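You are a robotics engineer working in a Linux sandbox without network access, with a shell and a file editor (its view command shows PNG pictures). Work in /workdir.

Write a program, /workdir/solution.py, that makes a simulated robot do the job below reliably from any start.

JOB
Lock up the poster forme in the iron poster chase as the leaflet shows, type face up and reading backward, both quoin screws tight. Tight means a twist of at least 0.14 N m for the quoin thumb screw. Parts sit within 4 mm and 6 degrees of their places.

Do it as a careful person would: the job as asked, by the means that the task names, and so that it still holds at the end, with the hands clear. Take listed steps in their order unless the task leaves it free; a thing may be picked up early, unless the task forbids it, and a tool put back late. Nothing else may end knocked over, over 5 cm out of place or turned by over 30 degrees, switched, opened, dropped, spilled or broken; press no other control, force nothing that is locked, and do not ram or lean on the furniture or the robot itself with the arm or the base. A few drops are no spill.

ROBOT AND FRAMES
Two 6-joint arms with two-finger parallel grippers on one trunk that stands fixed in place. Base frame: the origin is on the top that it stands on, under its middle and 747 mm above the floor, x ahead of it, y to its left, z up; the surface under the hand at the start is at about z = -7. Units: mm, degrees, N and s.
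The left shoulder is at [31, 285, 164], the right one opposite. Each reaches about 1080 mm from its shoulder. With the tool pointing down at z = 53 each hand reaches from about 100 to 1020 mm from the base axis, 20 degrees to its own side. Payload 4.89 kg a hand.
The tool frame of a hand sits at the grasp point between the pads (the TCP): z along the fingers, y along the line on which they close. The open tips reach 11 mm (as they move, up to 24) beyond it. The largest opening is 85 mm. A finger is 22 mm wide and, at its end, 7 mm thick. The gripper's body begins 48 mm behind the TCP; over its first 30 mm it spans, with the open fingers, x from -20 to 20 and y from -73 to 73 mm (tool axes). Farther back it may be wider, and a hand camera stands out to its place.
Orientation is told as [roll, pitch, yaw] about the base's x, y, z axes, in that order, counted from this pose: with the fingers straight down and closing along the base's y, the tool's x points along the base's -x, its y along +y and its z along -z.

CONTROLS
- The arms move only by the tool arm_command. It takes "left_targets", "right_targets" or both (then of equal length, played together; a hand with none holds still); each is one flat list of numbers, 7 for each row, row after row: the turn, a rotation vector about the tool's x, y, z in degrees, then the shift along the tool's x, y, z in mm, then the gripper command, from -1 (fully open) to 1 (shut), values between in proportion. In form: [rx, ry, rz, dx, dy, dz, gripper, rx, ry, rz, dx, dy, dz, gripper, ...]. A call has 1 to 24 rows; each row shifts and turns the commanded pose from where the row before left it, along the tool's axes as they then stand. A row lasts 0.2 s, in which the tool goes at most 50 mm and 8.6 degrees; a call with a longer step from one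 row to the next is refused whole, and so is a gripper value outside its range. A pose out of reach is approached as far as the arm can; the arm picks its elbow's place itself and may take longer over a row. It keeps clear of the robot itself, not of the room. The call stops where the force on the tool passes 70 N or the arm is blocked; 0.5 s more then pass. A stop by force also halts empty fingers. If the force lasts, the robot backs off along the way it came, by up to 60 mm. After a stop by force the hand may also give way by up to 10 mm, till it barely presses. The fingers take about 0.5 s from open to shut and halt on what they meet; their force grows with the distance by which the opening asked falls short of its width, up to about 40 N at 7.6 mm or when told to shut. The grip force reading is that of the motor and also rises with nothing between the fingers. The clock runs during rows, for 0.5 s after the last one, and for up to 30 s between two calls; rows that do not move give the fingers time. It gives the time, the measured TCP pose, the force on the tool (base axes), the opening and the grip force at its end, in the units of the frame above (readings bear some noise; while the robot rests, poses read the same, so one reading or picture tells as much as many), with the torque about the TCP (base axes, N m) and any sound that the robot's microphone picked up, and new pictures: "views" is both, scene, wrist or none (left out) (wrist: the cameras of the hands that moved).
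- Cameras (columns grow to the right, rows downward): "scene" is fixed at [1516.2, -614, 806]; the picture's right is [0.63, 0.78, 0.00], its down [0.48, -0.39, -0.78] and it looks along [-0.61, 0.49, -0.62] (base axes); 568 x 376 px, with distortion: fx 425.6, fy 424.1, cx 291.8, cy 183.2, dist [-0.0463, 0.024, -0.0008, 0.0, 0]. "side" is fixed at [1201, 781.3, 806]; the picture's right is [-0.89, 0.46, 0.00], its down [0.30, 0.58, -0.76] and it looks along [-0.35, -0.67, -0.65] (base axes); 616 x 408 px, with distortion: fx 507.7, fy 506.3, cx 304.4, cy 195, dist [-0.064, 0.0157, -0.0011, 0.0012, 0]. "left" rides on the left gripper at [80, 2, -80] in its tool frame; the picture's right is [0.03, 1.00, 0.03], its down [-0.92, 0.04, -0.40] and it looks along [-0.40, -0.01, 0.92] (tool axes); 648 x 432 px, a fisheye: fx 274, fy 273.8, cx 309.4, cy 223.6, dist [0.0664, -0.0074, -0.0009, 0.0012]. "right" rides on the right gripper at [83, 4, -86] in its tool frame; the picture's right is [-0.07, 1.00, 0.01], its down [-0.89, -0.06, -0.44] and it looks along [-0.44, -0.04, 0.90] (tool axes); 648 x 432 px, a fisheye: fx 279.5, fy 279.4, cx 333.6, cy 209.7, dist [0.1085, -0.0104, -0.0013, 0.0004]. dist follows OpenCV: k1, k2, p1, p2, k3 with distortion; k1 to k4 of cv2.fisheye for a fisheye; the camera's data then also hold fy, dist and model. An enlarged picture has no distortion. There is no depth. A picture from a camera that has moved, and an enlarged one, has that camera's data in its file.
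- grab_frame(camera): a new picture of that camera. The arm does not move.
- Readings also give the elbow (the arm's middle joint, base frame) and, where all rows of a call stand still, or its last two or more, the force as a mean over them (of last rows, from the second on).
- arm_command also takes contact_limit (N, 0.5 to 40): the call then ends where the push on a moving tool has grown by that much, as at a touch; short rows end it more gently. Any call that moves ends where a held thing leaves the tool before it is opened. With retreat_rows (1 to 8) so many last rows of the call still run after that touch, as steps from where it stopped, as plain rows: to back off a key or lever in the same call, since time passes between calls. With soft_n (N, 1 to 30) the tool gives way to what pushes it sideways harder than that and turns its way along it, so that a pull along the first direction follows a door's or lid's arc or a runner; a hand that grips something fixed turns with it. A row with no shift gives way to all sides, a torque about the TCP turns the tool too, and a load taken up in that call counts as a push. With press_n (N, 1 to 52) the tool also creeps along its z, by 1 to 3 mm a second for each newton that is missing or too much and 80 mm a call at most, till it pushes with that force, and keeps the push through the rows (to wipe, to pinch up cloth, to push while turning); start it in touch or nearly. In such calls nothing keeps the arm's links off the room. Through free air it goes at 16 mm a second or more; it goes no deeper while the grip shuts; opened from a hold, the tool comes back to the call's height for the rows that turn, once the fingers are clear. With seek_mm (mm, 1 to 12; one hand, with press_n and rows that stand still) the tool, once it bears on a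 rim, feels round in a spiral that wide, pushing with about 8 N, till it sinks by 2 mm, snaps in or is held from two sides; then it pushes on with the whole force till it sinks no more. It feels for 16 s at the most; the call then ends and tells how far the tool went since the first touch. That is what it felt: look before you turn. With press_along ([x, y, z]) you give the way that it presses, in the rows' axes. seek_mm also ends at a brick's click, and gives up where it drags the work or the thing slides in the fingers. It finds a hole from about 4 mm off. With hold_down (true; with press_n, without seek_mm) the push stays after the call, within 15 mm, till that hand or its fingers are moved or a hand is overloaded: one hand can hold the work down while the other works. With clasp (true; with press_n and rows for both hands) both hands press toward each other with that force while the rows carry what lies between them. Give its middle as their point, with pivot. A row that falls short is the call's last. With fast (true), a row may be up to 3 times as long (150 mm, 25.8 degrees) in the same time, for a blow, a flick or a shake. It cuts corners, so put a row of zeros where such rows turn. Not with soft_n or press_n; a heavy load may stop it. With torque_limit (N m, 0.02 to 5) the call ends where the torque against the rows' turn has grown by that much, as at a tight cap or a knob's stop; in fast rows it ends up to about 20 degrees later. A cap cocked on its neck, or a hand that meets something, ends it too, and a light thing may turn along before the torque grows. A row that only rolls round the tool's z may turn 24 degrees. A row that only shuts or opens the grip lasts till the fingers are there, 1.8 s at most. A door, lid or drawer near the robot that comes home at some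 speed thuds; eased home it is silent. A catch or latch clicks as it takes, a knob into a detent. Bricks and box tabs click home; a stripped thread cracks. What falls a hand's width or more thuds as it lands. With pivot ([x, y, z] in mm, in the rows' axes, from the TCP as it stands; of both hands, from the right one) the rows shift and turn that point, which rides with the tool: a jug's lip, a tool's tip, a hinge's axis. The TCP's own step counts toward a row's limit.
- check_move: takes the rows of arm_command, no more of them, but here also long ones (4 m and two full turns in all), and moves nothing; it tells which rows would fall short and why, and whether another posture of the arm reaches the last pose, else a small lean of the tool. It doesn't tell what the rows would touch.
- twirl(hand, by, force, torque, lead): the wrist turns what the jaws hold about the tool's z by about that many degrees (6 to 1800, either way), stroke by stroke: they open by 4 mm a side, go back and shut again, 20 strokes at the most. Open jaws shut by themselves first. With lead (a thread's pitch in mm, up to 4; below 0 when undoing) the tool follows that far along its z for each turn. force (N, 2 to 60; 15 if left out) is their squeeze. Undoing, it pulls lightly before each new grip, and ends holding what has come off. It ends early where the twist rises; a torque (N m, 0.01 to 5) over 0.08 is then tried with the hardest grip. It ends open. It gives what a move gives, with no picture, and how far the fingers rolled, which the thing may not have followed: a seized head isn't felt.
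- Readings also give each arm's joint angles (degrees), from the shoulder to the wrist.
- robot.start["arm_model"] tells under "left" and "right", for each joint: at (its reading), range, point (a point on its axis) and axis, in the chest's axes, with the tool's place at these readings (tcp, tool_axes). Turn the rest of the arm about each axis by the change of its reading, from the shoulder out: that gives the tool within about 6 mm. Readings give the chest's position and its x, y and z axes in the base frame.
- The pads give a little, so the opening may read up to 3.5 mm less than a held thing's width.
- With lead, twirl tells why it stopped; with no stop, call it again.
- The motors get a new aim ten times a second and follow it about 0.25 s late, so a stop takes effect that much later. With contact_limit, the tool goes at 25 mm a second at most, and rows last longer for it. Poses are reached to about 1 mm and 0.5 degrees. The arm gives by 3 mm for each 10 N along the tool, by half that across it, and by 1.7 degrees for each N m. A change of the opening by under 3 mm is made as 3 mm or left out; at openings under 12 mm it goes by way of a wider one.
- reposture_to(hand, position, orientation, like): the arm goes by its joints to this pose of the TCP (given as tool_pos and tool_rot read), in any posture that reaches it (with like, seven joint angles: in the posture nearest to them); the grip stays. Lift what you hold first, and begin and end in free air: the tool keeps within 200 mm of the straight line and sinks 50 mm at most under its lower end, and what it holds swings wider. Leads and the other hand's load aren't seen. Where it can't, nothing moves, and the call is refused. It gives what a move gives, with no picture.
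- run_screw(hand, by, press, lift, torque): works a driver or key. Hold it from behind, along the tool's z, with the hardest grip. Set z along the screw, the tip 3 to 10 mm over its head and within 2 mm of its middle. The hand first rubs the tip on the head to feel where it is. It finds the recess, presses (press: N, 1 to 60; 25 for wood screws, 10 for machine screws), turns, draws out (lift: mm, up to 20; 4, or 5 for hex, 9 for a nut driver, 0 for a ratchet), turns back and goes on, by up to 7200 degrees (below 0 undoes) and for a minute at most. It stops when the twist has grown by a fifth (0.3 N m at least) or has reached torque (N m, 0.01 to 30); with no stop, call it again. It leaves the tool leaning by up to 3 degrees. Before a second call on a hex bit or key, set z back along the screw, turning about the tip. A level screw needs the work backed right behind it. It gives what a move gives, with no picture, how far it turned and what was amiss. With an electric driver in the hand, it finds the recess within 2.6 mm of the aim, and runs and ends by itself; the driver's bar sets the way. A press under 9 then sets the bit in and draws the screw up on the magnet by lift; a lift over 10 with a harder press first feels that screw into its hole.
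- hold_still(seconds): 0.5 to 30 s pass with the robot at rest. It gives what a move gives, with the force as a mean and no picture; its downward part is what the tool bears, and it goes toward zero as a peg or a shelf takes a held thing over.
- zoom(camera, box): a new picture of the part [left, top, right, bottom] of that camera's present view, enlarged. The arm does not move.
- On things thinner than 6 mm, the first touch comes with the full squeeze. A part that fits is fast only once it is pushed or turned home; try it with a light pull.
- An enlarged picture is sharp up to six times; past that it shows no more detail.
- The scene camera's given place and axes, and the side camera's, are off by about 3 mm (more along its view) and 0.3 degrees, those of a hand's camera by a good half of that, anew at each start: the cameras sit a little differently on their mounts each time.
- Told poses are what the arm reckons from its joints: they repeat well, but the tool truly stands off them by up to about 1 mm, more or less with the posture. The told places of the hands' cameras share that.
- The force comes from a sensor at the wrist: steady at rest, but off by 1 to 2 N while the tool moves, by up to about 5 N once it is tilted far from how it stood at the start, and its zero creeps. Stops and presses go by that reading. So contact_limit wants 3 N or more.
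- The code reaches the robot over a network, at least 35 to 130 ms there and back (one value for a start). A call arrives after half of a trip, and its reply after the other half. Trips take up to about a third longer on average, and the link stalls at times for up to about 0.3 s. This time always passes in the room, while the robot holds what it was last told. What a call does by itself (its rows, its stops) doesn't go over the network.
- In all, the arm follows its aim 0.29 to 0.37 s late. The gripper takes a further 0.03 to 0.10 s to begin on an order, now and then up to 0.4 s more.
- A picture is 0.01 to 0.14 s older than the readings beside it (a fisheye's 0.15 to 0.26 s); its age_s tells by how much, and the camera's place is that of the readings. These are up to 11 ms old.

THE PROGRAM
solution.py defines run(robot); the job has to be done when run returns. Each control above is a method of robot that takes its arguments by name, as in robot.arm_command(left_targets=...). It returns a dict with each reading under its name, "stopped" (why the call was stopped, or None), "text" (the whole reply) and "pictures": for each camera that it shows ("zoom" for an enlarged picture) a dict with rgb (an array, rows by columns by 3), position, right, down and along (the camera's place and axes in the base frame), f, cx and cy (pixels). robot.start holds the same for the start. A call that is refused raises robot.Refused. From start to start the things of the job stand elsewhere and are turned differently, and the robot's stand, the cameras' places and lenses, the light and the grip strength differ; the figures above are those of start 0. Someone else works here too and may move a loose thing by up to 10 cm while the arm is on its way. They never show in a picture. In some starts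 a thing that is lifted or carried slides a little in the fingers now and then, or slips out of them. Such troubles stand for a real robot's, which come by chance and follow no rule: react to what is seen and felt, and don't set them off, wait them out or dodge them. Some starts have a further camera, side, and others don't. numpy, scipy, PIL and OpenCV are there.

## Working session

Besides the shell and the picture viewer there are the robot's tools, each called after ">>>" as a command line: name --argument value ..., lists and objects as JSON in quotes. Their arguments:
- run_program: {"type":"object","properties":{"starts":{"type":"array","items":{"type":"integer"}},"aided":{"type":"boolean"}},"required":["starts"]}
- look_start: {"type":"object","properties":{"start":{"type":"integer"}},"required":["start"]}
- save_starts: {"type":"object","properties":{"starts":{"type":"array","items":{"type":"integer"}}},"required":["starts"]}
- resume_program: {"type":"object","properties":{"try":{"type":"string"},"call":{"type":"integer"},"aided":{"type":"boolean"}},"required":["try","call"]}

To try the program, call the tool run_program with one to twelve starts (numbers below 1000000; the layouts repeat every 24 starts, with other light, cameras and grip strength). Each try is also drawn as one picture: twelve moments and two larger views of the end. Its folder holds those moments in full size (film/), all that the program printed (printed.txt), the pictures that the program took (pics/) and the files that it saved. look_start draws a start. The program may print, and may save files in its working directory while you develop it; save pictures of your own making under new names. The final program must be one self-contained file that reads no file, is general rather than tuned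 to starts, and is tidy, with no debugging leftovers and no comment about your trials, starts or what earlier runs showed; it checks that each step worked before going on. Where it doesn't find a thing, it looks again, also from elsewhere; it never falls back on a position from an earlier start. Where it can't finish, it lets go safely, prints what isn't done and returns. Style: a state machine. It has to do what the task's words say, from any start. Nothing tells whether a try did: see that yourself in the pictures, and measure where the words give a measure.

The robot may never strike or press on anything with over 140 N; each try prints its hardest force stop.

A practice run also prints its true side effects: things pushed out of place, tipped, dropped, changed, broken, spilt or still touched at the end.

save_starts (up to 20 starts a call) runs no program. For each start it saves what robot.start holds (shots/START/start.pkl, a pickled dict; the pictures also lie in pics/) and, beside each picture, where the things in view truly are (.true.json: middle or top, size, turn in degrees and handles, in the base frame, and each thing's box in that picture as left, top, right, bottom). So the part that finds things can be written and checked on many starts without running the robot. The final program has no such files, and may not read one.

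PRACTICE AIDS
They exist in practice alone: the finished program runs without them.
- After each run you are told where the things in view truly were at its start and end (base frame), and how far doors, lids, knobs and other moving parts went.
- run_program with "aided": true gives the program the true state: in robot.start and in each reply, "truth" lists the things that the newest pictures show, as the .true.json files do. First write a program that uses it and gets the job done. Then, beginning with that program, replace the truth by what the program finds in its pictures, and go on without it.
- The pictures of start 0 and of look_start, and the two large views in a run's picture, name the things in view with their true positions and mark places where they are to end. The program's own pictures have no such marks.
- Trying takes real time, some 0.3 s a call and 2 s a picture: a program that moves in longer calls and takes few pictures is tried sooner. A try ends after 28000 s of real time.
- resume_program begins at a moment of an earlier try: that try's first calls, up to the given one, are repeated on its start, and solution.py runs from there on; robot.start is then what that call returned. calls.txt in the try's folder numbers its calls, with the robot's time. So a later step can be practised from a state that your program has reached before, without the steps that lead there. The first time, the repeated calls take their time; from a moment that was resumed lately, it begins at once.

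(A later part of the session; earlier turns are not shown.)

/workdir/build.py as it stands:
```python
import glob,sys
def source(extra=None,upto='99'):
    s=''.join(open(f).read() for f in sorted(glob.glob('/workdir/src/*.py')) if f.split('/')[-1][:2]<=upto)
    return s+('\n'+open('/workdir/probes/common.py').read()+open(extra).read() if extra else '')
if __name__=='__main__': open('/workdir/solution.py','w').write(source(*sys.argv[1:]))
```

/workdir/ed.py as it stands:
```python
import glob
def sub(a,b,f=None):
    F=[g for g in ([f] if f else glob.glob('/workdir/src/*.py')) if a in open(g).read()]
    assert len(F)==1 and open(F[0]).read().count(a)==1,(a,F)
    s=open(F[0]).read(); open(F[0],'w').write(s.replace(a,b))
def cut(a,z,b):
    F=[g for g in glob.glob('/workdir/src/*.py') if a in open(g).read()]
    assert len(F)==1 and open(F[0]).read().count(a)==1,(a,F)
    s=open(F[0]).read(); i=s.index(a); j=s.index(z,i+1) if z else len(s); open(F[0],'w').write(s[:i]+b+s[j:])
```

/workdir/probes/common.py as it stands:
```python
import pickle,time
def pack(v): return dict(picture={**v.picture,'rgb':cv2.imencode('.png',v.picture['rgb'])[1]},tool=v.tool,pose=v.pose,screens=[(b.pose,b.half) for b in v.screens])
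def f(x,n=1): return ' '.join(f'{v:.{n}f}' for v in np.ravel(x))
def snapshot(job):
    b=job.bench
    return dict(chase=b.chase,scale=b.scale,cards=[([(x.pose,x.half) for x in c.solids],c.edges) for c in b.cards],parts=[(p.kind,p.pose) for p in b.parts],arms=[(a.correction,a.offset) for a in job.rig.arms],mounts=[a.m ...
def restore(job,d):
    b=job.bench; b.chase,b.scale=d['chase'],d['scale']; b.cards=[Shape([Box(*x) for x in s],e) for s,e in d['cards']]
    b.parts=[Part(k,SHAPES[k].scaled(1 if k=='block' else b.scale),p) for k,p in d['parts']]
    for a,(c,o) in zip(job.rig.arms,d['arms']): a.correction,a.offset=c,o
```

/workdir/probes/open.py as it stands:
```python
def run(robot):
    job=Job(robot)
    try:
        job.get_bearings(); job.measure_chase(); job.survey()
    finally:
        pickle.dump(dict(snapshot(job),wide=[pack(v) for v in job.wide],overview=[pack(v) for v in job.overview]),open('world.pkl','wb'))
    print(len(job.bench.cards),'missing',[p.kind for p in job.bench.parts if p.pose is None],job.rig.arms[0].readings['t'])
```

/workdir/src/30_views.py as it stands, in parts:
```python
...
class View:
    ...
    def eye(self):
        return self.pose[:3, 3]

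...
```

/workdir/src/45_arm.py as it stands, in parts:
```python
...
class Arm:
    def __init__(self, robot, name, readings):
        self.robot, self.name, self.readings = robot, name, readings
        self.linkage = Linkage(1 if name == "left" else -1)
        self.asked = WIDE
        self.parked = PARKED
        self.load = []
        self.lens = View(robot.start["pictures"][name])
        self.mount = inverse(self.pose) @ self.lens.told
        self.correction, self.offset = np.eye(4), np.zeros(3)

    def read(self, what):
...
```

>>> run_program --starts '[3,6,8,11,13,14,63,18,43,22,23,9]' --aided true

```text
start 3: the program crashed; ended at 0 s after 0 calls; force stops 0; side effects: none; picture: runs/016_start3/film.png
truly, at the start (base frame, mm): poster letter p middle [905.0, -445.0, 9.0], turned 137.0 degrees; poster letter r middle [696.0, -293.0, 9.0], turned -7.0 degrees; poster letter i middle [815.0, -258.0, 9.0], turned 97.0 degrees; poster letter n middle [954.0, -318.0, 9.0], turned -137.0 degrees; poster letter t middle [800.0, -472.0, 9.0], turned -17.0 degrees; poster letter s middle [678.0, -369.0, 9.0], turned -63.0 degrees; poster letter a middle [974.0, -159.0, 9.0], turned -81.0 degrees; poster letter l middle [776.0, -321.0, 9.0], turned 5.0 degrees; poster letter e middle [983.0, -467.0, 9.0], turned -13.0 degrees; beech furniture stick middle [886.0, 147.0, 5.0], turned 90.0 degrees; beech furniture stick middle [998.0, 333.0, 5.0], turned 6.0 degrees; brass rule middle [834.0, 142.0, 9.0], turned 84.0 degrees; red side stick middle [762.0, 121.0, 5.0], turned -83.0 degrees; steel quoin middle [1041.0, -40.0, 9.0], turned 83.0 degrees; steel quoin middle [784.0, -593.0, 9.0], turned -37.0 degrees; quoin thumb screw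 middle [841.0, 390.0, 11.0], turned 126.0 degrees
truly, at the end (base frame, mm): poster letter p middle [905.0, -445.0, 9.0], turned 137.0 degrees; poster letter r middle [696.0, -293.0, 9.0], turned -7.0 degrees; poster letter i middle [815.0, -258.0, 9.0], turned 97.0 degrees; poster letter n middle [954.0, -318.0, 9.0], turned -137.0 degrees; poster letter t middle [800.0, -472.0, 9.0], turned -17.0 degrees; poster letter s middle [678.0, -369.0, 9.0], turned -63.0 degrees; poster letter a middle [974.0, -159.0, 9.0], turned -81.0 degrees; poster letter l middle [776.0, -321.0, 9.0], turned 5.0 degrees; poster letter e middle [983.0, -467.0, 9.0], turned -13.0 degrees; beech furniture stick middle [886.0, 147.0, 5.0], turned 90.0 degrees; beech furniture stick middle [998.0, 333.0, 5.0], turned 6.0 degrees; brass rule middle [834.0, 142.0, 9.0], turned 84.0 degrees; red side stick middle [762.0, 121.0, 5.0], turned -83.0 degrees; steel quoin middle [1041.0, -40.0, 9.0], turned 83.0 degrees; steel quoin middle [784.0, -593.0, 9.0], turned -37.0 degrees; quoin thumb screw middle [841.0, 390.0, 11.0], turned 126.0 degrees
Traceback (most recent call last):
  File "solution.py", line 1171, in run
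    job=Job(robot)
  File "solution.py", line 1083, in __init__
    self.rig = Rig(robot, self.bench)
               ~~~^^^^^^^^^^^^^^^^^^^
  File "solution.py", line 985, in __init__
    self.arms = [Arm(robot, name, readings) for name in ("right", "left")]
                 ~~~^^^^^^^^^^^^^^^^^^^^^^^
  File "solution.py", line 844, in __init__
    self.mount = inverse(self.pose) @ self.lens.told
                         ^^^^^^^^^
  File "solution.py", line 853, in pose
    return flat(*(self.read("tool_pos") - self.offset), yaw) @ turn(Y * pitch) @ turn(X * roll) @ DOWN
                                          ^^^^^^^^^^^
AttributeError: 'Arm' object has no attribute 'offset'

start 6: the program crashed; ended at 0 s after 0 calls; force stops 0; side effects: none; picture: runs/016_start6/film.png
truly, at the start (base frame, mm): poster letter p middle [663.0, -458.0, 2.0], turned -123.0 degrees; poster letter r middle [974.0, 11.0, 2.0], turned -100.0 degrees; poster letter i middle [683.0, -180.0, 2.0], turned 137.0 degrees; poster letter n middle [920.0, -300.0, 2.0], turned 72.0 degrees; poster letter t middle [857.0, -155.0, 2.0], turned -111.0 degrees; poster letter s middle [679.0, -327.0, 2.0], turned -150.0 degrees; poster letter a middle [765.0, -157.0, 2.0], turned -136.0 degrees; poster letter l middle [753.0, -431.0, 2.0], turned -121.0 degrees; poster letter e middle [943.0, -137.0, 2.0], turned 99.0 degrees; beech furniture stick middle [817.0, 297.0, -2.0], turned 83.0 degrees; beech furniture stick middle [742.0, 300.0, -2.0], turned 71.0 degrees; brass rule middle [950.0, 136.0, 2.0], turned 40.0 degrees; red side stick middle [668.0, 278.0, -2.0], turned 86.0 degrees; steel quoin middle [995.0, 323.0, 2.0], turned -148.0 degrees; steel quoin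 middle [820.0, -388.0, 2.0], turned 86.0 degrees; quoin thumb screw middle [955.0, 420.0, 3.0], turned 143.0 degrees
truly, at the end (base frame, mm): poster letter p middle [663.0, -458.0, 2.0], turned -123.0 degrees; poster letter r middle [974.0, 11.0, 2.0], turned -100.0 degrees; poster letter i middle [683.0, -180.0, 2.0], turned 137.0 degrees; poster letter n middle [920.0, -300.0, 2.0], turned 72.0 degrees; poster letter t middle [857.0, -155.0, 2.0], turned -111.0 degrees; poster letter s middle [679.0, -327.0, 2.0], turned -150.0 degrees; poster letter a middle [765.0, -157.0, 2.0], turned -136.0 degrees; poster letter l middle [753.0, -431.0, 2.0], turned -121.0 degrees; poster letter e middle [943.0, -137.0, 2.0], turned 99.0 degrees; beech furniture stick middle [817.0, 297.0, -2.0], turned 83.0 degrees; beech furniture stick middle [742.0, 300.0, -2.0], turned 71.0 degrees; brass rule middle [950.0, 136.0, 2.0], turned 40.0 degrees; red side stick middle [668.0, 278.0, -2.0], turned 86.0 degrees; steel quoin middle [995.0, 323.0, 2.0], turned -148.0 degrees; steel quoin middle [820.0, -388.0, 2.0], turned 86.0 degrees; quoin thumb screw middle [955.0, 420.0, 3.0], turned 143.0 degrees
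Traceback (most recent call last):
  File "solution.py", line 1171, in run
    job=Job(robot)
  File "solution.py", line 1083, in __init__
    self.rig = Rig(robot, self.bench)
               ~~~^^^^^^^^^^^^^^^^^^^
  File "solution.py", line 985, in __init__
    self.arms = [Arm(robot, name, readings) for name in ("right", "left")]
                 ~~~^^^^^^^^^^^^^^^^^^^^^^^
  File "solution.py", line 844, in __init__
    self.mount = inverse(self.pose) @ self.lens.told
                         ^^^^^^^^^
  File "solution.py", line 853, in pose
    return flat(*(self.read("tool_pos") - self.offset), yaw) @ turn(Y * pitch) @ turn(X * roll) @ DOWN
                                          ^^^^^^^^^^^
AttributeError: 'Arm' object has no attribute 'offset'

start 8: the program crashed; ended at 0 s after 0 calls; force stops 0; side effects: none; picture: runs/016_start8/film.png
truly, at the start (base frame, mm): poster letter p middle [949.0, -258.0, 5.0], turned 172.0 degrees; poster letter r middle [715.0, -261.0, 5.0], turned 31.0 degrees; poster letter i middle [813.0, -298.0, 5.0], turned -108.0 degrees; poster letter n middle [952.0, 9.0, 5.0], turned 62.0 degrees; poster letter t middle [1020.0, -399.0, 5.0], turned 84.0 degrees; poster letter s middle [1009.0, -181.0, 5.0], turned 135.0 degrees; poster letter a middle [790.0, -235.0, 5.0], turned 157.0 degrees; poster letter l middle [875.0, -359.0, 5.0], turned 96.0 degrees; poster letter e middle [713.0, -396.0, 5.0], turned -179.0 degrees; beech furniture stick middle [757.0, 209.0, 1.0], turned -99.0 degrees; beech furniture stick middle [803.0, 231.0, 1.0], turned 93.0 degrees; brass rule middle [874.0, -509.0, 5.0], turned 169.0 degrees; red side stick middle [686.0, 190.0, 1.0], turned 101.0 degrees; steel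 quoin middle [986.0, 186.0, 5.0], turned 151.0 degrees; steel quoin middle [967.0, 321.0, 5.0], turned 32.0 degrees; quoin thumb screw middle [765.0, 482.0, 7.0], turned -37.0 degrees
truly, at the end (base frame, mm): poster letter p middle [949.0, -258.0, 5.0], turned 172.0 degrees; poster letter r middle [715.0, -261.0, 5.0], turned 31.0 degrees; poster letter i middle [813.0, -298.0, 5.0], turned -108.0 degrees; poster letter n middle [952.0, 9.0, 5.0], turned 62.0 degrees; poster letter t middle [1020.0, -399.0, 5.0], turned 84.0 degrees; poster letter s middle [1009.0, -181.0, 5.0], turned 135.0 degrees; poster letter a middle [790.0, -235.0, 5.0], turned 157.0 degrees; poster letter l middle [875.0, -359.0, 5.0], turned 96.0 degrees; poster letter e middle [713.0, -396.0, 5.0], turned -179.0 degrees; beech furniture stick middle [757.0, 209.0, 1.0], turned -99.0 degrees; beech furniture stick middle [803.0, 231.0, 1.0], turned 93.0 degrees; brass rule middle [874.0, -509.0, 5.0], turned 169.0 degrees; red side stick middle [686.0, 190.0, 1.0], turned 101.0 degrees; steel quoin middle [986.0, 186.0, 5.0], turned 151.0 degrees; steel quoin middle [967.0, 321.0, 5.0], turned 32.0 degrees; quoin thumb screw middle [765.0, 482.0, 7.0], turned -37.0 degrees
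Traceback (most recent call last):
  File "solution.py", line 1171, in run
    job=Job(robot)
  File "solution.py", line 1083, in __init__
    self.rig = Rig(robot, self.bench)
               ~~~^^^^^^^^^^^^^^^^^^^
  File "solution.py", line 985, in __init__
    self.arms = [Arm(robot, name, readings) for name in ("right", "left")]
                 ~~~^^^^^^^^^^^^^^^^^^^^^^^
  File "solution.py", line 844, in __init__
    self.mount = inverse(self.pose) @ self.lens.told
                         ^^^^^^^^^
  File "solution.py", line 853, in pose
    return flat(*(self.read("tool_pos") - self.offset), yaw) @ turn(Y * pitch) @ turn(X * roll) @ DOWN
                                          ^^^^^^^^^^^
AttributeError: 'Arm' object has no attribute 'offset'

start 11: the program crashed; ended at 0 s after 0 calls; force stops 0; side effects: none; picture: runs/016_start11/film.png
truly, at the start (base frame, mm): poster letter p middle [683.0, -612.0, 2.0], turned 57.0 degrees; poster letter r middle [849.0, -420.0, 2.0], turned 150.0 degrees; poster letter i middle [1073.0, -326.0, 2.0], turned -16.0 degrees; poster letter n middle [748.0, -485.0, 2.0], turned 90.0 degrees; poster letter t middle [819.0, -314.0, 2.0], turned 170.0 degrees; poster letter s middle [952.0, -126.0, 2.0], turned -137.0 degrees; poster letter a middle [943.0, -360.0, 2.0], turned 74.0 degrees; poster letter l middle [985.0, -197.0, 2.0], turned 78.0 degrees; poster letter e middle [734.0, -380.0, 2.0], turned 144.0 degrees; beech furniture stick middle [920.0, 368.0, -1.0], turned -126.0 degrees; beech furniture stick middle [957.0, 56.0, -1.0], turned -160.0 degrees; brass rule middle [797.0, 117.0, 2.0], turned 89.0 degrees; red side stick middle [737.0, 248.0, -1.0], turned -84.0 degrees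; steel quoin middle [946.0, 179.0, 3.0], turned -24.0 degrees; steel quoin middle [871.0, -531.0, 3.0], turned 173.0 degrees; quoin thumb screw middle [743.0, 84.0, 4.0], turned 124.0 degrees
truly, at the end (base frame, mm): poster letter p middle [683.0, -612.0, 2.0], turned 57.0 degrees; poster letter r middle [849.0, -420.0, 2.0], turned 150.0 degrees; poster letter i middle [1073.0, -326.0, 2.0], turned -16.0 degrees; poster letter n middle [748.0, -485.0, 2.0], turned 90.0 degrees; poster letter t middle [819.0, -314.0, 2.0], turned 170.0 degrees; poster letter s middle [952.0, -126.0, 2.0], turned -137.0 degrees; poster letter a middle [943.0, -360.0, 2.0], turned 74.0 degrees; poster letter l middle [985.0, -197.0, 2.0], turned 78.0 degrees; poster letter e middle [734.0, -380.0, 2.0], turned 144.0 degrees; beech furniture stick middle [920.0, 368.0, -1.0], turned -126.0 degrees; beech furniture stick middle [957.0, 56.0, -1.0], turned -160.0 degrees; brass rule middle [797.0, 117.0, 2.0], turned 89.0 degrees; red side stick middle [737.0, 248.0, -1.0], turned -84.0 degrees; steel quoin middle [946.0, 179.0, 3.0], turned -24.0 degrees; steel quoin middle [871.0, -531.0, 3.0], turned 173.0 degrees; quoin thumb screw middle [743.0, 84.0, 4.0], turned 124.0 degrees
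Traceback (most recent call last):
  File "solution.py", line 1171, in run
    job=Job(robot)
  File "solution.py", line 1083, in __init__
    self.rig = Rig(robot, self.bench)
               ~~~^^^^^^^^^^^^^^^^^^^
  File "solution.py", line 985, in __init__
    self.arms = [Arm(robot, name, readings) for name in ("right", "left")]
                 ~~~^^^^^^^^^^^^^^^^^^^^^^^
  File "solution.py", line 844, in __init__
    self.mount = inverse(self.pose) @ self.lens.told
                         ^^^^^^^^^
  File "solution.py", line 853, in pose
    return flat(*(self.read("tool_pos") - self.offset), yaw) @ turn(Y * pitch) @ turn(X * roll) @ DOWN
                                          ^^^^^^^^^^^
AttributeError: 'Arm' object has no attribute 'offset'

start 13: the program crashed; ended at 0 s after 0 calls; force stops 0; side effects: none; picture: runs/016_start13/film.png
truly, at the start (base frame, mm): poster letter p middle [856.0, -563.0, 7.0], turned 129.0 degrees; poster letter r middle [741.0, -281.0, 7.0], turned 124.0 degrees; poster letter i middle [672.0, -278.0, 7.0], turned 166.0 degrees; poster letter n middle [880.0, -357.0, 7.0], turned 96.0 degrees; poster letter t middle [952.0, -412.0, 7.0], turned -13.0 degrees; poster letter s middle [814.0, -235.0, 7.0], turned -6.0 degrees; poster letter a middle [951.0, -171.0, 7.0], turned -148.0 degrees; poster letter l middle [923.0, -285.0, 7.0], turned -49.0 degrees; poster letter e middle [973.0, -66.0, 7.0], turned -44.0 degrees; beech furniture stick middle [702.0, 409.0, 4.0], turned -93.0 degrees; beech furniture stick middle [698.0, 212.0, 4.0], turned 102.0 degrees; brass rule middle [932.0, 432.0, 7.0], turned -76.0 degrees; red side stick middle [1028.0, 105.0, 4.0], turned -70.0 degrees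; steel quoin middle [874.0, 214.0, 8.0], turned 88.0 degrees; steel quoin middle [773.0, -433.0, 8.0], turned -170.0 degrees; quoin thumb screw middle [741.0, 104.0, 9.0], turned -145.0 degrees
truly, at the end (base frame, mm): poster letter p middle [856.0, -563.0, 7.0], turned 129.0 degrees; poster letter r middle [741.0, -281.0, 7.0], turned 124.0 degrees; poster letter i middle [672.0, -278.0, 7.0], turned 166.0 degrees; poster letter n middle [880.0, -357.0, 7.0], turned 96.0 degrees; poster letter t middle [952.0, -412.0, 7.0], turned -13.0 degrees; poster letter s middle [814.0, -235.0, 7.0], turned -6.0 degrees; poster letter a middle [951.0, -171.0, 7.0], turned -148.0 degrees; poster letter l middle [923.0, -285.0, 7.0], turned -49.0 degrees; poster letter e middle [973.0, -66.0, 7.0], turned -44.0 degrees; beech furniture stick middle [702.0, 409.0, 4.0], turned -93.0 degrees; beech furniture stick middle [698.0, 212.0, 4.0], turned 102.0 degrees; brass rule middle [932.0, 432.0, 7.0], turned -76.0 degrees; red side stick middle [1028.0, 105.0, 4.0], turned -70.0 degrees; steel quoin middle [874.0, 214.0, 8.0], turned 88.0 degrees; steel quoin middle [773.0, -433.0, 8.0], turned -170.0 degrees; quoin thumb screw middle [741.0, 104.0, 9.0], turned -145.0 degrees
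Traceback (most recent call last):
  File "solution.py", line 1171, in run
    job=Job(robot)
  File "solution.py", line 1083, in __init__
    self.rig = Rig(robot, self.bench)
               ~~~^^^^^^^^^^^^^^^^^^^
  File "solution.py", line 985, in __init__
    self.arms = [Arm(robot, name, readings) for name in ("right", "left")]
                 ~~~^^^^^^^^^^^^^^^^^^^^^^^
  File "solution.py", line 844, in __init__
    self.mount = inverse(self.pose) @ self.lens.told
                         ^^^^^^^^^
  File "solution.py", line 853, in pose
    return flat(*(self.read("tool_pos") - self.offset), yaw) @ turn(Y * pitch) @ turn(X * roll) @ DOWN
                                          ^^^^^^^^^^^
AttributeError: 'Arm' object has no attribute 'offset'

start 14: the program crashed; ended at 0 s after 0 calls; force stops 0; side effects: none; picture: runs/016_start14/film.png
truly, at the start (base frame, mm): poster letter p middle [661.0, -225.0, 7.0], turned -35.0 degrees; poster letter r middle [761.0, -461.0, 7.0], turned -154.0 degrees; poster letter i middle [836.0, -371.0, 7.0], turned -48.0 degrees; poster letter n middle [732.0, -253.0, 7.0], turned -18.0 degrees; poster letter t middle [828.0, -230.0, 7.0], turned -31.0 degrees; poster letter s middle [954.0, -60.0, 7.0], turned 92.0 degrees; poster letter a middle [694.0, -326.0, 7.0], turned 79.0 degrees; poster letter l middle [837.0, -507.0, 7.0], turned 38.0 degrees; poster letter e middle [1002.0, -202.0, 7.0], turned -43.0 degrees; beech furniture stick middle [941.0, 43.0, 3.0], turned -58.0 degrees; beech furniture stick middle [701.0, 419.0, 3.0], turned 50.0 degrees; brass rule middle [787.0, 207.0, 7.0], turned 119.0 degrees; red side stick middle [709.0, 187.0, 3.0], turned -87.0 degrees; steel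 quoin middle [982.0, 163.0, 7.0], turned 0.0 degrees; steel quoin middle [679.0, -506.0, 7.0], turned 91.0 degrees; quoin thumb screw middle [665.0, 308.0, 9.0], turned -171.0 degrees
truly, at the end (base frame, mm): poster letter p middle [661.0, -225.0, 7.0], turned -35.0 degrees; poster letter r middle [761.0, -461.0, 7.0], turned -154.0 degrees; poster letter i middle [836.0, -371.0, 7.0], turned -48.0 degrees; poster letter n middle [732.0, -253.0, 7.0], turned -18.0 degrees; poster letter t middle [828.0, -230.0, 7.0], turned -31.0 degrees; poster letter s middle [954.0, -60.0, 7.0], turned 92.0 degrees; poster letter a middle [694.0, -326.0, 7.0], turned 79.0 degrees; poster letter l middle [837.0, -507.0, 7.0], turned 38.0 degrees; poster letter e middle [1002.0, -202.0, 7.0], turned -43.0 degrees; beech furniture stick middle [941.0, 43.0, 3.0], turned -58.0 degrees; beech furniture stick middle [701.0, 419.0, 3.0], turned 50.0 degrees; brass rule middle [787.0, 207.0, 7.0], turned 119.0 degrees; red side stick middle [709.0, 187.0, 3.0], turned -87.0 degrees; steel quoin middle [982.0, 163.0, 7.0], turned 0.0 degrees; steel quoin middle [679.0, -506.0, 7.0], turned 91.0 degrees; quoin thumb screw middle [665.0, 308.0, 9.0], turned -171.0 degrees
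Traceback (most recent call last):
  File "solution.py", line 1171, in run
    job=Job(robot)
  File "solution.py", line 1083, in __init__
    self.rig = Rig(robot, self.bench)
               ~~~^^^^^^^^^^^^^^^^^^^
  File "solution.py", line 985, in __init__
    self.arms = [Arm(robot, name, readings) for name in ("right", "left")]
                 ~~~^^^^^^^^^^^^^^^^^^^^^^^
  File "solution.py", line 844, in __init__
    self.mount = inverse(self.pose) @ self.lens.told
                         ^^^^^^^^^
  File "solution.py", line 853, in pose
    return flat(*(self.read("tool_pos") - self.offset), yaw) @ turn(Y * pitch) @ turn(X * roll) @ DOWN
                                          ^^^^^^^^^^^
AttributeError: 'Arm' object has no attribute 'offset'

start 63: the program crashed; ended at 0 s after 0 calls; force stops 0; side effects: none; picture: runs/016_start63/film.png
truly, at the start (base frame, mm): poster letter p middle [874.0, -364.0, 9.0], turned 130.0 degrees; poster letter r middle [666.0, -331.0, 9.0], turned -155.0 degrees; poster letter i middle [703.0, -466.0, 9.0], turned 160.0 degrees; poster letter n middle [704.0, -248.0, 9.0], turned -164.0 degrees; poster letter t middle [884.0, -442.0, 9.0], turned 75.0 degrees; poster letter s middle [641.0, -250.0, 9.0], turned 95.0 degrees; poster letter a middle [928.0, -105.0, 9.0], turned -156.0 degrees; poster letter l middle [905.0, -252.0, 9.0], turned 146.0 degrees; poster letter e middle [829.0, -259.0, 9.0], turned -79.0 degrees; beech furniture stick middle [962.0, 66.0, 6.0], turned 154.0 degrees; beech furniture stick middle [708.0, 138.0, 6.0], turned 70.0 degrees; brass rule middle [855.0, 427.0, 9.0], turned -138.0 degrees; red side stick middle [610.0, 166.0, 6.0], turned 97.0 degrees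; steel quoin middle [834.0, 249.0, 10.0], turned -150.0 degrees; steel quoin middle [784.0, -566.0, 10.0], turned 154.0 degrees; quoin thumb screw middle [615.0, 332.0, 11.0], turned 68.0 degrees
truly, at the end (base frame, mm): poster letter p middle [874.0, -364.0, 9.0], turned 130.0 degrees; poster letter r middle [666.0, -331.0, 9.0], turned -155.0 degrees; poster letter i middle [703.0, -466.0, 9.0], turned 160.0 degrees; poster letter n middle [704.0, -248.0, 9.0], turned -164.0 degrees; poster letter t middle [884.0, -442.0, 9.0], turned 75.0 degrees; poster letter s middle [641.0, -250.0, 9.0], turned 95.0 degrees; poster letter a middle [928.0, -105.0, 9.0], turned -156.0 degrees; poster letter l middle [905.0, -252.0, 9.0], turned 146.0 degrees; poster letter e middle [829.0, -259.0, 9.0], turned -79.0 degrees; beech furniture stick middle [962.0, 66.0, 6.0], turned 154.0 degrees; beech furniture stick middle [708.0, 138.0, 6.0], turned 70.0 degrees; brass rule middle [855.0, 427.0, 9.0], turned -138.0 degrees; red side stick middle [610.0, 166.0, 6.0], turned 97.0 degrees; steel quoin middle [834.0, 249.0, 10.0], turned -150.0 degrees; steel quoin middle [784.0, -566.0, 10.0], turned 154.0 degrees; quoin thumb screw middle [615.0, 332.0, 11.0], turned 68.0 degrees
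Traceback (most recent call last):
  File "solution.py", line 1171, in run
    job=Job(robot)
  File "solution.py", line 1083, in __init__
    self.rig = Rig(robot, self.bench)
               ~~~^^^^^^^^^^^^^^^^^^^
  File "solution.py", line 985, in __init__
    self.arms = [Arm(robot, name, readings) for name in ("right", "left")]
                 ~~~^^^^^^^^^^^^^^^^^^^^^^^
  File "solution.py", line 844, in __init__
    self.mount = inverse(self.pose) @ self.lens.told
                         ^^^^^^^^^
  File "solution.py", line 853, in pose
    return flat(*(self.read("tool_pos") - self.offset), yaw) @ turn(Y * pitch) @ turn(X * roll) @ DOWN
                                          ^^^^^^^^^^^
AttributeError: 'Arm' object has no attribute 'offset'

start 18: the program crashed; ended at 0 s after 0 calls; force stops 0; side effects: none; picture: runs/016_start18/film.png
truly, at the start (base frame, mm): poster letter p middle [917.0, -360.0, 5.0], turned -31.0 degrees; poster letter r middle [807.0, -342.0, 5.0], turned -51.0 degrees; poster letter i middle [941.0, -430.0, 5.0], turned 170.0 degrees; poster letter n middle [888.0, -281.0, 5.0], turned 83.0 degrees; poster letter t middle [721.0, -510.0, 5.0], turned -58.0 degrees; poster letter s middle [731.0, -262.0, 5.0], turned -150.0 degrees; poster letter a middle [801.0, -244.0, 5.0], turned -21.0 degrees; poster letter l middle [949.0, -127.0, 5.0], turned -20.0 degrees; poster letter e middle [663.0, -269.0, 5.0], turned -86.0 degrees; beech furniture stick middle [747.0, 184.0, 2.0], turned 77.0 degrees; beech furniture stick middle [901.0, 87.0, 2.0], turned -83.0 degrees; brass rule middle [808.0, 209.0, 5.0], turned 101.0 degrees; red side stick middle [704.0, 214.0, 2.0], turned 86.0 degrees; steel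 quoin middle [830.0, 515.0, 6.0], turned 159.0 degrees; steel quoin middle [807.0, -164.0, 6.0], turned -18.0 degrees; quoin thumb screw middle [963.0, 68.0, 7.0], turned -157.0 degrees
truly, at the end (base frame, mm): poster letter p middle [917.0, -360.0, 5.0], turned -31.0 degrees; poster letter r middle [807.0, -342.0, 5.0], turned -51.0 degrees; poster letter i middle [941.0, -430.0, 5.0], turned 170.0 degrees; poster letter n middle [888.0, -281.0, 5.0], turned 83.0 degrees; poster letter t middle [721.0, -510.0, 5.0], turned -58.0 degrees; poster letter s middle [731.0, -262.0, 5.0], turned -150.0 degrees; poster letter a middle [801.0, -244.0, 5.0], turned -21.0 degrees; poster letter l middle [949.0, -127.0, 5.0], turned -20.0 degrees; poster letter e middle [663.0, -269.0, 5.0], turned -86.0 degrees; beech furniture stick middle [747.0, 184.0, 2.0], turned 77.0 degrees; beech furniture stick middle [901.0, 87.0, 2.0], turned -83.0 degrees; brass rule middle [808.0, 209.0, 5.0], turned 101.0 degrees; red side stick middle [704.0, 214.0, 2.0], turned 86.0 degrees; steel quoin middle [830.0, 515.0, 6.0], turned 159.0 degrees; steel quoin middle [807.0, -164.0, 6.0], turned -18.0 degrees; quoin thumb screw middle [963.0, 68.0, 7.0], turned -157.0 degrees
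Traceback (most recent call last):
  File "solution.py", line 1171, in run
    job=Job(robot)
  File "solution.py", line 1083, in __init__
    self.rig = Rig(robot, self.bench)
               ~~~^^^^^^^^^^^^^^^^^^^
  File "solution.py", line 985, in __init__
    self.arms = [Arm(robot, name, readings) for name in ("right", "left")]
                 ~~~^^^^^^^^^^^^^^^^^^^^^^^
  File "solution.py", line 844, in __init__
    self.mount = inverse(self.pose) @ self.lens.told
                         ^^^^^^^^^
  File "solution.py", line 853, in pose
    return flat(*(self.read("tool_pos") - self.offset), yaw) @ turn(Y * pitch) @ turn(X * roll) @ DOWN
                                          ^^^^^^^^^^^
AttributeError: 'Arm' object has no attribute 'offset'

start 43: the program crashed; ended at 0 s after 0 calls; force stops 0; side effects: none; picture: runs/016_start43/film.png
truly, at the start (base frame, mm): poster letter p middle [850.0, -323.0, 10.0], turned 176.0 degrees; poster letter r middle [963.0, -278.0, 10.0], turned 92.0 degrees; poster letter i middle [1048.0, -323.0, 10.0], turned 135.0 degrees; poster letter n middle [682.0, -490.0, 10.0], turned 88.0 degrees; poster letter t middle [674.0, -243.0, 10.0], turned 89.0 degrees; poster letter s middle [703.0, -352.0, 10.0], turned -12.0 degrees; poster letter a middle [760.0, -290.0, 10.0], turned 32.0 degrees; poster letter l middle [794.0, -390.0, 10.0], turned -146.0 degrees; poster letter e middle [645.0, -375.0, 10.0], turned 6.0 degrees; beech furniture stick middle [1009.0, 251.0, 6.0], turned -153.0 degrees; beech furniture stick middle [948.0, -8.0, 6.0], turned 40.0 degrees; brass rule middle [728.0, 154.0, 10.0], turned -92.0 degrees; red side stick middle [866.0, -550.0, 6.0], turned 51.0 degrees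; steel quoin middle [826.0, 114.0, 10.0], turned 104.0 degrees; steel quoin middle [902.0, -156.0, 10.0], turned -106.0 degrees; quoin thumb screw middle [674.0, 131.0, 11.0], turned -165.0 degrees
truly, at the end (base frame, mm): poster letter p middle [850.0, -323.0, 10.0], turned 176.0 degrees; poster letter r middle [963.0, -278.0, 10.0], turned 92.0 degrees; poster letter i middle [1048.0, -323.0, 10.0], turned 135.0 degrees; poster letter n middle [682.0, -490.0, 10.0], turned 88.0 degrees; poster letter t middle [674.0, -243.0, 10.0], turned 89.0 degrees; poster letter s middle [703.0, -352.0, 10.0], turned -12.0 degrees; poster letter a middle [760.0, -290.0, 10.0], turned 32.0 degrees; poster letter l middle [794.0, -390.0, 10.0], turned -146.0 degrees; poster letter e middle [645.0, -375.0, 10.0], turned 6.0 degrees; beech furniture stick middle [1009.0, 251.0, 6.0], turned -153.0 degrees; beech furniture stick middle [948.0, -8.0, 6.0], turned 40.0 degrees; brass rule middle [728.0, 154.0, 10.0], turned -92.0 degrees; red side stick middle [866.0, -550.0, 6.0], turned 51.0 degrees; steel quoin middle [826.0, 114.0, 10.0], turned 104.0 degrees; steel quoin middle [902.0, -156.0, 10.0], turned -106.0 degrees; quoin thumb screw middle [674.0, 131.0, 11.0], turned -165.0 degrees
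Traceback (most recent call last):
  File "solution.py", line 1171, in run
    job=Job(robot)
  File "solution.py", line 1083, in __init__
    self.rig = Rig(robot, self.bench)
               ~~~^^^^^^^^^^^^^^^^^^^
  File "solution.py", line 985, in __init__
    self.arms = [Arm(robot, name, readings) for name in ("right", "left")]
                 ~~~^^^^^^^^^^^^^^^^^^^^^^^
  File "solution.py", line 844, in __init__
    self.mount = inverse(self.pose) @ self.lens.told
                         ^^^^^^^^^
  File "solution.py", line 853, in pose
    return flat(*(self.read("tool_pos") - self.offset), yaw) @ turn(Y * pitch) @ turn(X * roll) @ DOWN
                                          ^^^^^^^^^^^
AttributeError: 'Arm' object has no attribute 'offset'

start 22: the program crashed; ended at 0 s after 0 calls; force stops 0; side effects: none; picture: runs/016_start22/film.png
truly, at the start (base frame, mm): poster letter p middle [1009.0, -110.0, 7.0], turned -154.0 degrees; poster letter r middle [700.0, -276.0, 7.0], turned 16.0 degrees; poster letter i middle [752.0, -514.0, 7.0], turned -174.0 degrees; poster letter n middle [901.0, -359.0, 7.0], turned -112.0 degrees; poster letter t middle [967.0, -513.0, 7.0], turned 166.0 degrees; poster letter s middle [1011.0, -255.0, 7.0], turned 79.0 degrees; poster letter a middle [798.0, -269.0, 7.0], turned 75.0 degrees; poster letter l middle [961.0, -378.0, 7.0], turned 4.0 degrees; poster letter e middle [993.0, -193.0, 7.0], turned -18.0 degrees; beech furniture stick middle [843.0, 139.0, 3.0], turned -92.0 degrees; beech furniture stick middle [682.0, 134.0, 3.0], turned -89.0 degrees; brass rule middle [1027.0, 299.0, 7.0], turned -75.0 degrees; red side stick middle [742.0, 189.0, 3.0], turned -105.0 degrees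; steel quoin middle [790.0, 434.0, 7.0], turned 144.0 degrees; steel quoin middle [808.0, -408.0, 7.0], turned -69.0 degrees; quoin thumb screw middle [872.0, 244.0, 9.0], turned 167.0 degrees
truly, at the end (base frame, mm): poster letter p middle [1009.0, -110.0, 7.0], turned -154.0 degrees; poster letter r middle [700.0, -276.0, 7.0], turned 16.0 degrees; poster letter i middle [752.0, -514.0, 7.0], turned -174.0 degrees; poster letter n middle [901.0, -359.0, 7.0], turned -112.0 degrees; poster letter t middle [967.0, -513.0, 7.0], turned 166.0 degrees; poster letter s middle [1011.0, -255.0, 7.0], turned 79.0 degrees; poster letter a middle [798.0, -269.0, 7.0], turned 75.0 degrees; poster letter l middle [961.0, -378.0, 7.0], turned 4.0 degrees; poster letter e middle [993.0, -193.0, 7.0], turned -18.0 degrees; beech furniture stick middle [843.0, 139.0, 3.0], turned -92.0 degrees; beech furniture stick middle [682.0, 134.0, 3.0], turned -89.0 degrees; brass rule middle [1027.0, 299.0, 7.0], turned -75.0 degrees; red side stick middle [742.0, 189.0, 3.0], turned -105.0 degrees; steel quoin middle [790.0, 434.0, 7.0], turned 144.0 degrees; steel quoin middle [808.0, -408.0, 7.0], turned -69.0 degrees; quoin thumb screw middle [872.0, 244.0, 9.0], turned 167.0 degrees
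Traceback (most recent call last):
  File "solution.py", line 1171, in run
    job=Job(robot)
  File "solution.py", line 1083, in __init__
    self.rig = Rig(robot, self.bench)
               ~~~^^^^^^^^^^^^^^^^^^^
  File "solution.py", line 985, in __init__
    self.arms = [Arm(robot, name, readings) for name in ("right", "left")]
                 ~~~^^^^^^^^^^^^^^^^^^^^^^^
  File "solution.py", line 844, in __init__
    self.mount = inverse(self.pose) @ self.lens.told
                         ^^^^^^^^^
  File "solution.py", line 853, in pose
    return flat(*(self.read("tool_pos") - self.offset), yaw) @ turn(Y * pitch) @ turn(X * roll) @ DOWN
                                          ^^^^^^^^^^^
AttributeError: 'Arm' object has no attribute 'offset'

start 23: the program crashed; ended at 0 s after 0 calls; force stops 0; side effects: none; picture: runs/016_start23/film.png
truly, at the start (base frame, mm): poster letter p middle [929.0, -56.0, 11.0], turned -112.0 degrees; poster letter r middle [792.0, -218.0, 11.0], turned 49.0 degrees; poster letter i middle [897.0, -371.0, 11.0], turned -94.0 degrees; poster letter n middle [866.0, -193.0, 11.0], turned -80.0 degrees; poster letter t middle [702.0, -509.0, 11.0], turned -91.0 degrees; poster letter s middle [870.0, -527.0, 11.0], turned 31.0 degrees; poster letter a middle [683.0, -242.0, 11.0], turned 24.0 degrees; poster letter l middle [752.0, -284.0, 11.0], turned 61.0 degrees; poster letter e middle [907.0, -276.0, 11.0], turned -78.0 degrees; beech furniture stick middle [1001.0, 111.0, 8.0], turned 109.0 degrees; beech furniture stick middle [777.0, 182.0, 8.0], turned 76.0 degrees; brass rule middle [736.0, 425.0, 11.0], turned 91.0 degrees; red side stick middle [685.0, 215.0, 8.0], turned -94.0 degrees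; steel quoin middle [866.0, 154.0, 12.0], turned 84.0 degrees; steel quoin middle [686.0, -376.0, 12.0], turned -5.0 degrees; quoin thumb screw middle [895.0, 48.0, 13.0], turned 143.0 degrees
truly, at the end (base frame, mm): poster letter p middle [929.0, -56.0, 11.0], turned -112.0 degrees; poster letter r middle [792.0, -218.0, 11.0], turned 49.0 degrees; poster letter i middle [897.0, -371.0, 11.0], turned -94.0 degrees; poster letter n middle [866.0, -193.0, 11.0], turned -80.0 degrees; poster letter t middle [702.0, -509.0, 11.0], turned -91.0 degrees; poster letter s middle [870.0, -527.0, 11.0], turned 31.0 degrees; poster letter a middle [683.0, -242.0, 11.0], turned 24.0 degrees; poster letter l middle [752.0, -284.0, 11.0], turned 61.0 degrees; poster letter e middle [907.0, -276.0, 11.0], turned -78.0 degrees; beech furniture stick middle [1001.0, 111.0, 8.0], turned 109.0 degrees; beech furniture stick middle [777.0, 182.0, 8.0], turned 76.0 degrees; brass rule middle [736.0, 425.0, 11.0], turned 91.0 degrees; red side stick middle [685.0, 215.0, 8.0], turned -94.0 degrees; steel quoin middle [866.0, 154.0, 12.0], turned 84.0 degrees; steel quoin middle [686.0, -376.0, 12.0], turned -5.0 degrees; quoin thumb screw middle [895.0, 48.0, 13.0], turned 143.0 degrees
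Traceback (most recent call last):
  File "solution.py", line 1171, in run
    job=Job(robot)
  File "solution.py", line 1083, in __init__
    self.rig = Rig(robot, self.bench)
               ~~~^^^^^^^^^^^^^^^^^^^
  File "solution.py", line 985, in __init__
    self.arms = [Arm(robot, name, readings) for name in ("right", "left")]
                 ~~~^^^^^^^^^^^^^^^^^^^^^^^
  File "solution.py", line 844, in __init__
    self.mount = inverse(self.pose) @ self.lens.told
                         ^^^^^^^^^
  File "solution.py", line 853, in pose
    return flat(*(self.read("tool_pos") - self.offset), yaw) @ turn(Y * pitch) @ turn(X * roll) @ DOWN
                                          ^^^^^^^^^^^
AttributeError: 'Arm' object has no attribute 'offset'

start 9: the program crashed; ended at 0 s after 0 calls; force stops 0; side effects: none; picture: runs/016_start9/film.png
truly, at the start (base frame, mm): poster letter p middle [340.0, -228.0, 7.0], turned 91.0 degrees; poster letter r middle [204.0, -398.0, 7.0], turned 176.0 degrees; poster letter i middle [304.0, -334.0, 7.0], turned -1.0 degrees; poster letter n middle [509.0, -456.0, 7.0], turned -139.0 degrees; poster letter t middle [246.0, -296.0, 7.0], turned 11.0 degrees; poster letter s middle [227.0, -196.0, 7.0], turned -74.0 degrees; poster letter a middle [385.0, -305.0, 7.0], turned -173.0 degrees; poster letter l middle [388.0, -433.0, 7.0], turned 102.0 degrees; poster letter e middle [390.0, -159.0, 7.0], turned -58.0 degrees; beech furniture stick middle [971.0, -325.0, 3.0], turned -17.0 degrees; beech furniture stick middle [655.0, -469.0, 3.0], turned -71.0 degrees; brass rule middle [819.0, -319.0, 7.0], turned 19.0 degrees; red side stick middle [845.0, -126.0, 3.0], turned 4.0 degrees;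 steel quoin middle [881.0, -411.0, 7.0], turned 169.0 degrees; steel quoin middle [108.0, -284.0, 7.0], turned -35.0 degrees; quoin thumb screw middle [769.0, -172.0, 9.0], turned 133.0 degrees
truly, at the end (base frame, mm): poster letter p middle [340.0, -228.0, 7.0], turned 91.0 degrees; poster letter r middle [204.0, -398.0, 7.0], turned 176.0 degrees; poster letter i middle [304.0, -334.0, 7.0], turned -1.0 degrees; poster letter n middle [509.0, -456.0, 7.0], turned -139.0 degrees; poster letter t middle [246.0, -296.0, 7.0], turned 11.0 degrees; poster letter s middle [227.0, -196.0, 7.0], turned -74.0 degrees; poster letter a middle [385.0, -305.0, 7.0], turned -173.0 degrees; poster letter l middle [388.0, -433.0, 7.0], turned 102.0 degrees; poster letter e middle [390.0, -159.0, 7.0], turned -58.0 degrees; beech furniture stick middle [971.0, -325.0, 3.0], turned -17.0 degrees; beech furniture stick middle [655.0, -469.0, 3.0], turned -71.0 degrees; brass rule middle [819.0, -319.0, 7.0], turned 19.0 degrees; red side stick middle [845.0, -126.0, 3.0], turned 4.0 degrees; steel quoin middle [881.0, -411.0, 7.0], turned 169.0 degrees; steel quoin middle [108.0, -284.0, 7.0], turned -35.0 degrees; quoin thumb screw middle [769.0, -172.0, 9.0], turned 133.0 degrees
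Traceback (most recent call last):
  File "solution.py", line 1171, in run
    job=Job(robot)
  File "solution.py", line 1083, in __init__
    self.rig = Rig(robot, self.bench)
               ~~~^^^^^^^^^^^^^^^^^^^
  File "solution.py", line 985, in __init__
    self.arms = [Arm(robot, name, readings) for name in ("right", "left")]
                 ~~~^^^^^^^^^^^^^^^^^^^^^^^
  File "solution.py", line 844, in __init__
    self.mount = inverse(self.pose) @ self.lens.told
                         ^^^^^^^^^
  File "solution.py", line 853, in pose
    return flat(*(self.read("tool_pos") - self.offset), yaw) @ turn(Y * pitch) @ turn(X * roll) @ DOWN
                                          ^^^^^^^^^^^
AttributeError: 'Arm' object has no attribute 'offset'
```

```bash
cd /workdir && python - <<'EOF'
from ed import *
sub("        self.correction, self.offset = np.eye(4), np.zeros(3)\n","")
sub("        self.load = []\n","        self.load = []\n        self.correction, self.offset = np.eye(4), np.zeros(3)\n")
EOF
cat >> probes/common.py <<'EOF'
import builtins,traceback
_log=open('log.txt','w') if __name__!='solution' else None
def print(*a): builtins.print(*a,file=_log,flush=True)
say=builtins.print
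def run(robot):
    try: main(robot)
    except Exception as e:
        print(traceback.format_exc()); say('EXC',repr(e)[:150])
EOF
sed -i 's/^def run/def main/; s/^    print(len/    say(len/' probes/open.py; python build.py probes/open.py
```

```text
(no output)
```

>>> run_program --starts '[9]' --aided true

```text
start 9: the program ran to its end; ended at 92 s after 52 calls; force stops 0; side effects: none; picture: runs/017_start9/film.png
truly, at the start (base frame, mm): poster letter p middle [340.0, -228.0, 7.0], turned 91.0 degrees; poster letter r middle [204.0, -398.0, 7.0], turned 176.0 degrees; poster letter i middle [304.0, -334.0, 7.0], turned -1.0 degrees; poster letter n middle [509.0, -456.0, 7.0], turned -139.0 degrees; poster letter t middle [246.0, -296.0, 7.0], turned 11.0 degrees; poster letter s middle [227.0, -196.0, 7.0], turned -74.0 degrees; poster letter a middle [385.0, -305.0, 7.0], turned -173.0 degrees; poster letter l middle [388.0, -433.0, 7.0], turned 102.0 degrees; poster letter e middle [390.0, -159.0, 7.0], turned -58.0 degrees; beech furniture stick middle [971.0, -325.0, 3.0], turned -17.0 degrees; beech furniture stick middle [655.0, -469.0, 3.0], turned -71.0 degrees; brass rule middle [819.0, -319.0, 7.0], turned 19.0 degrees; red side stick middle [845.0, -126.0, 3.0], turned 4.0 degrees; steel quoin middle [881.0, -411.0, 7.0], turned 169.0 degrees; steel quoin middle [108.0, -284.0, 7.0], turned -35.0 degrees; quoin thumb screw middle [769.0, -172.0, 9.0], turned 133.0 degrees
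truly, at the end (base frame, mm): poster letter p middle [340.0, -228.0, 7.0], turned 91.0 degrees; poster letter r middle [204.0, -398.0, 7.0], turned 176.0 degrees; poster letter i middle [304.0, -334.0, 7.0], turned -1.0 degrees; poster letter n middle [509.0, -456.0, 7.0], turned -139.0 degrees; poster letter t middle [246.0, -296.0, 7.0], turned 11.0 degrees; poster letter s middle [227.0, -196.0, 7.0], turned -74.0 degrees; poster letter a middle [385.0, -305.0, 7.0], turned -173.0 degrees; poster letter l middle [388.0, -433.0, 7.0], turned 102.0 degrees; poster letter e middle [390.0, -159.0, 7.0], turned -58.0 degrees; beech furniture stick middle [971.0, -325.0, 3.0], turned -17.0 degrees; beech furniture stick middle [655.0, -469.0, 3.0], turned -71.0 degrees; brass rule middle [819.0, -319.0, 7.0], turned 19.0 degrees; red side stick middle [845.0, -126.0, 3.0], turned 4.0 degrees; steel quoin middle [881.0, -411.0, 7.0], turned 169.0 degrees; steel quoin middle [108.0, -284.0, 7.0], turned -35.0 degrees; quoin thumb screw middle [769.0, -172.0, 9.0], turned 133.0 degrees
2 missing [] 91.5
```

```bash
cd /workdir && cat runs/017_start9/log.txt
```

```text
chase 0.8779274
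bed right 7.0 [ 0.4 -0.1  0.3] 4.7
calibrated 0.93 0.923 [array([ 0.1, -0.1,  0. ]), array([-0.1,  0.1,  0. ])]
```

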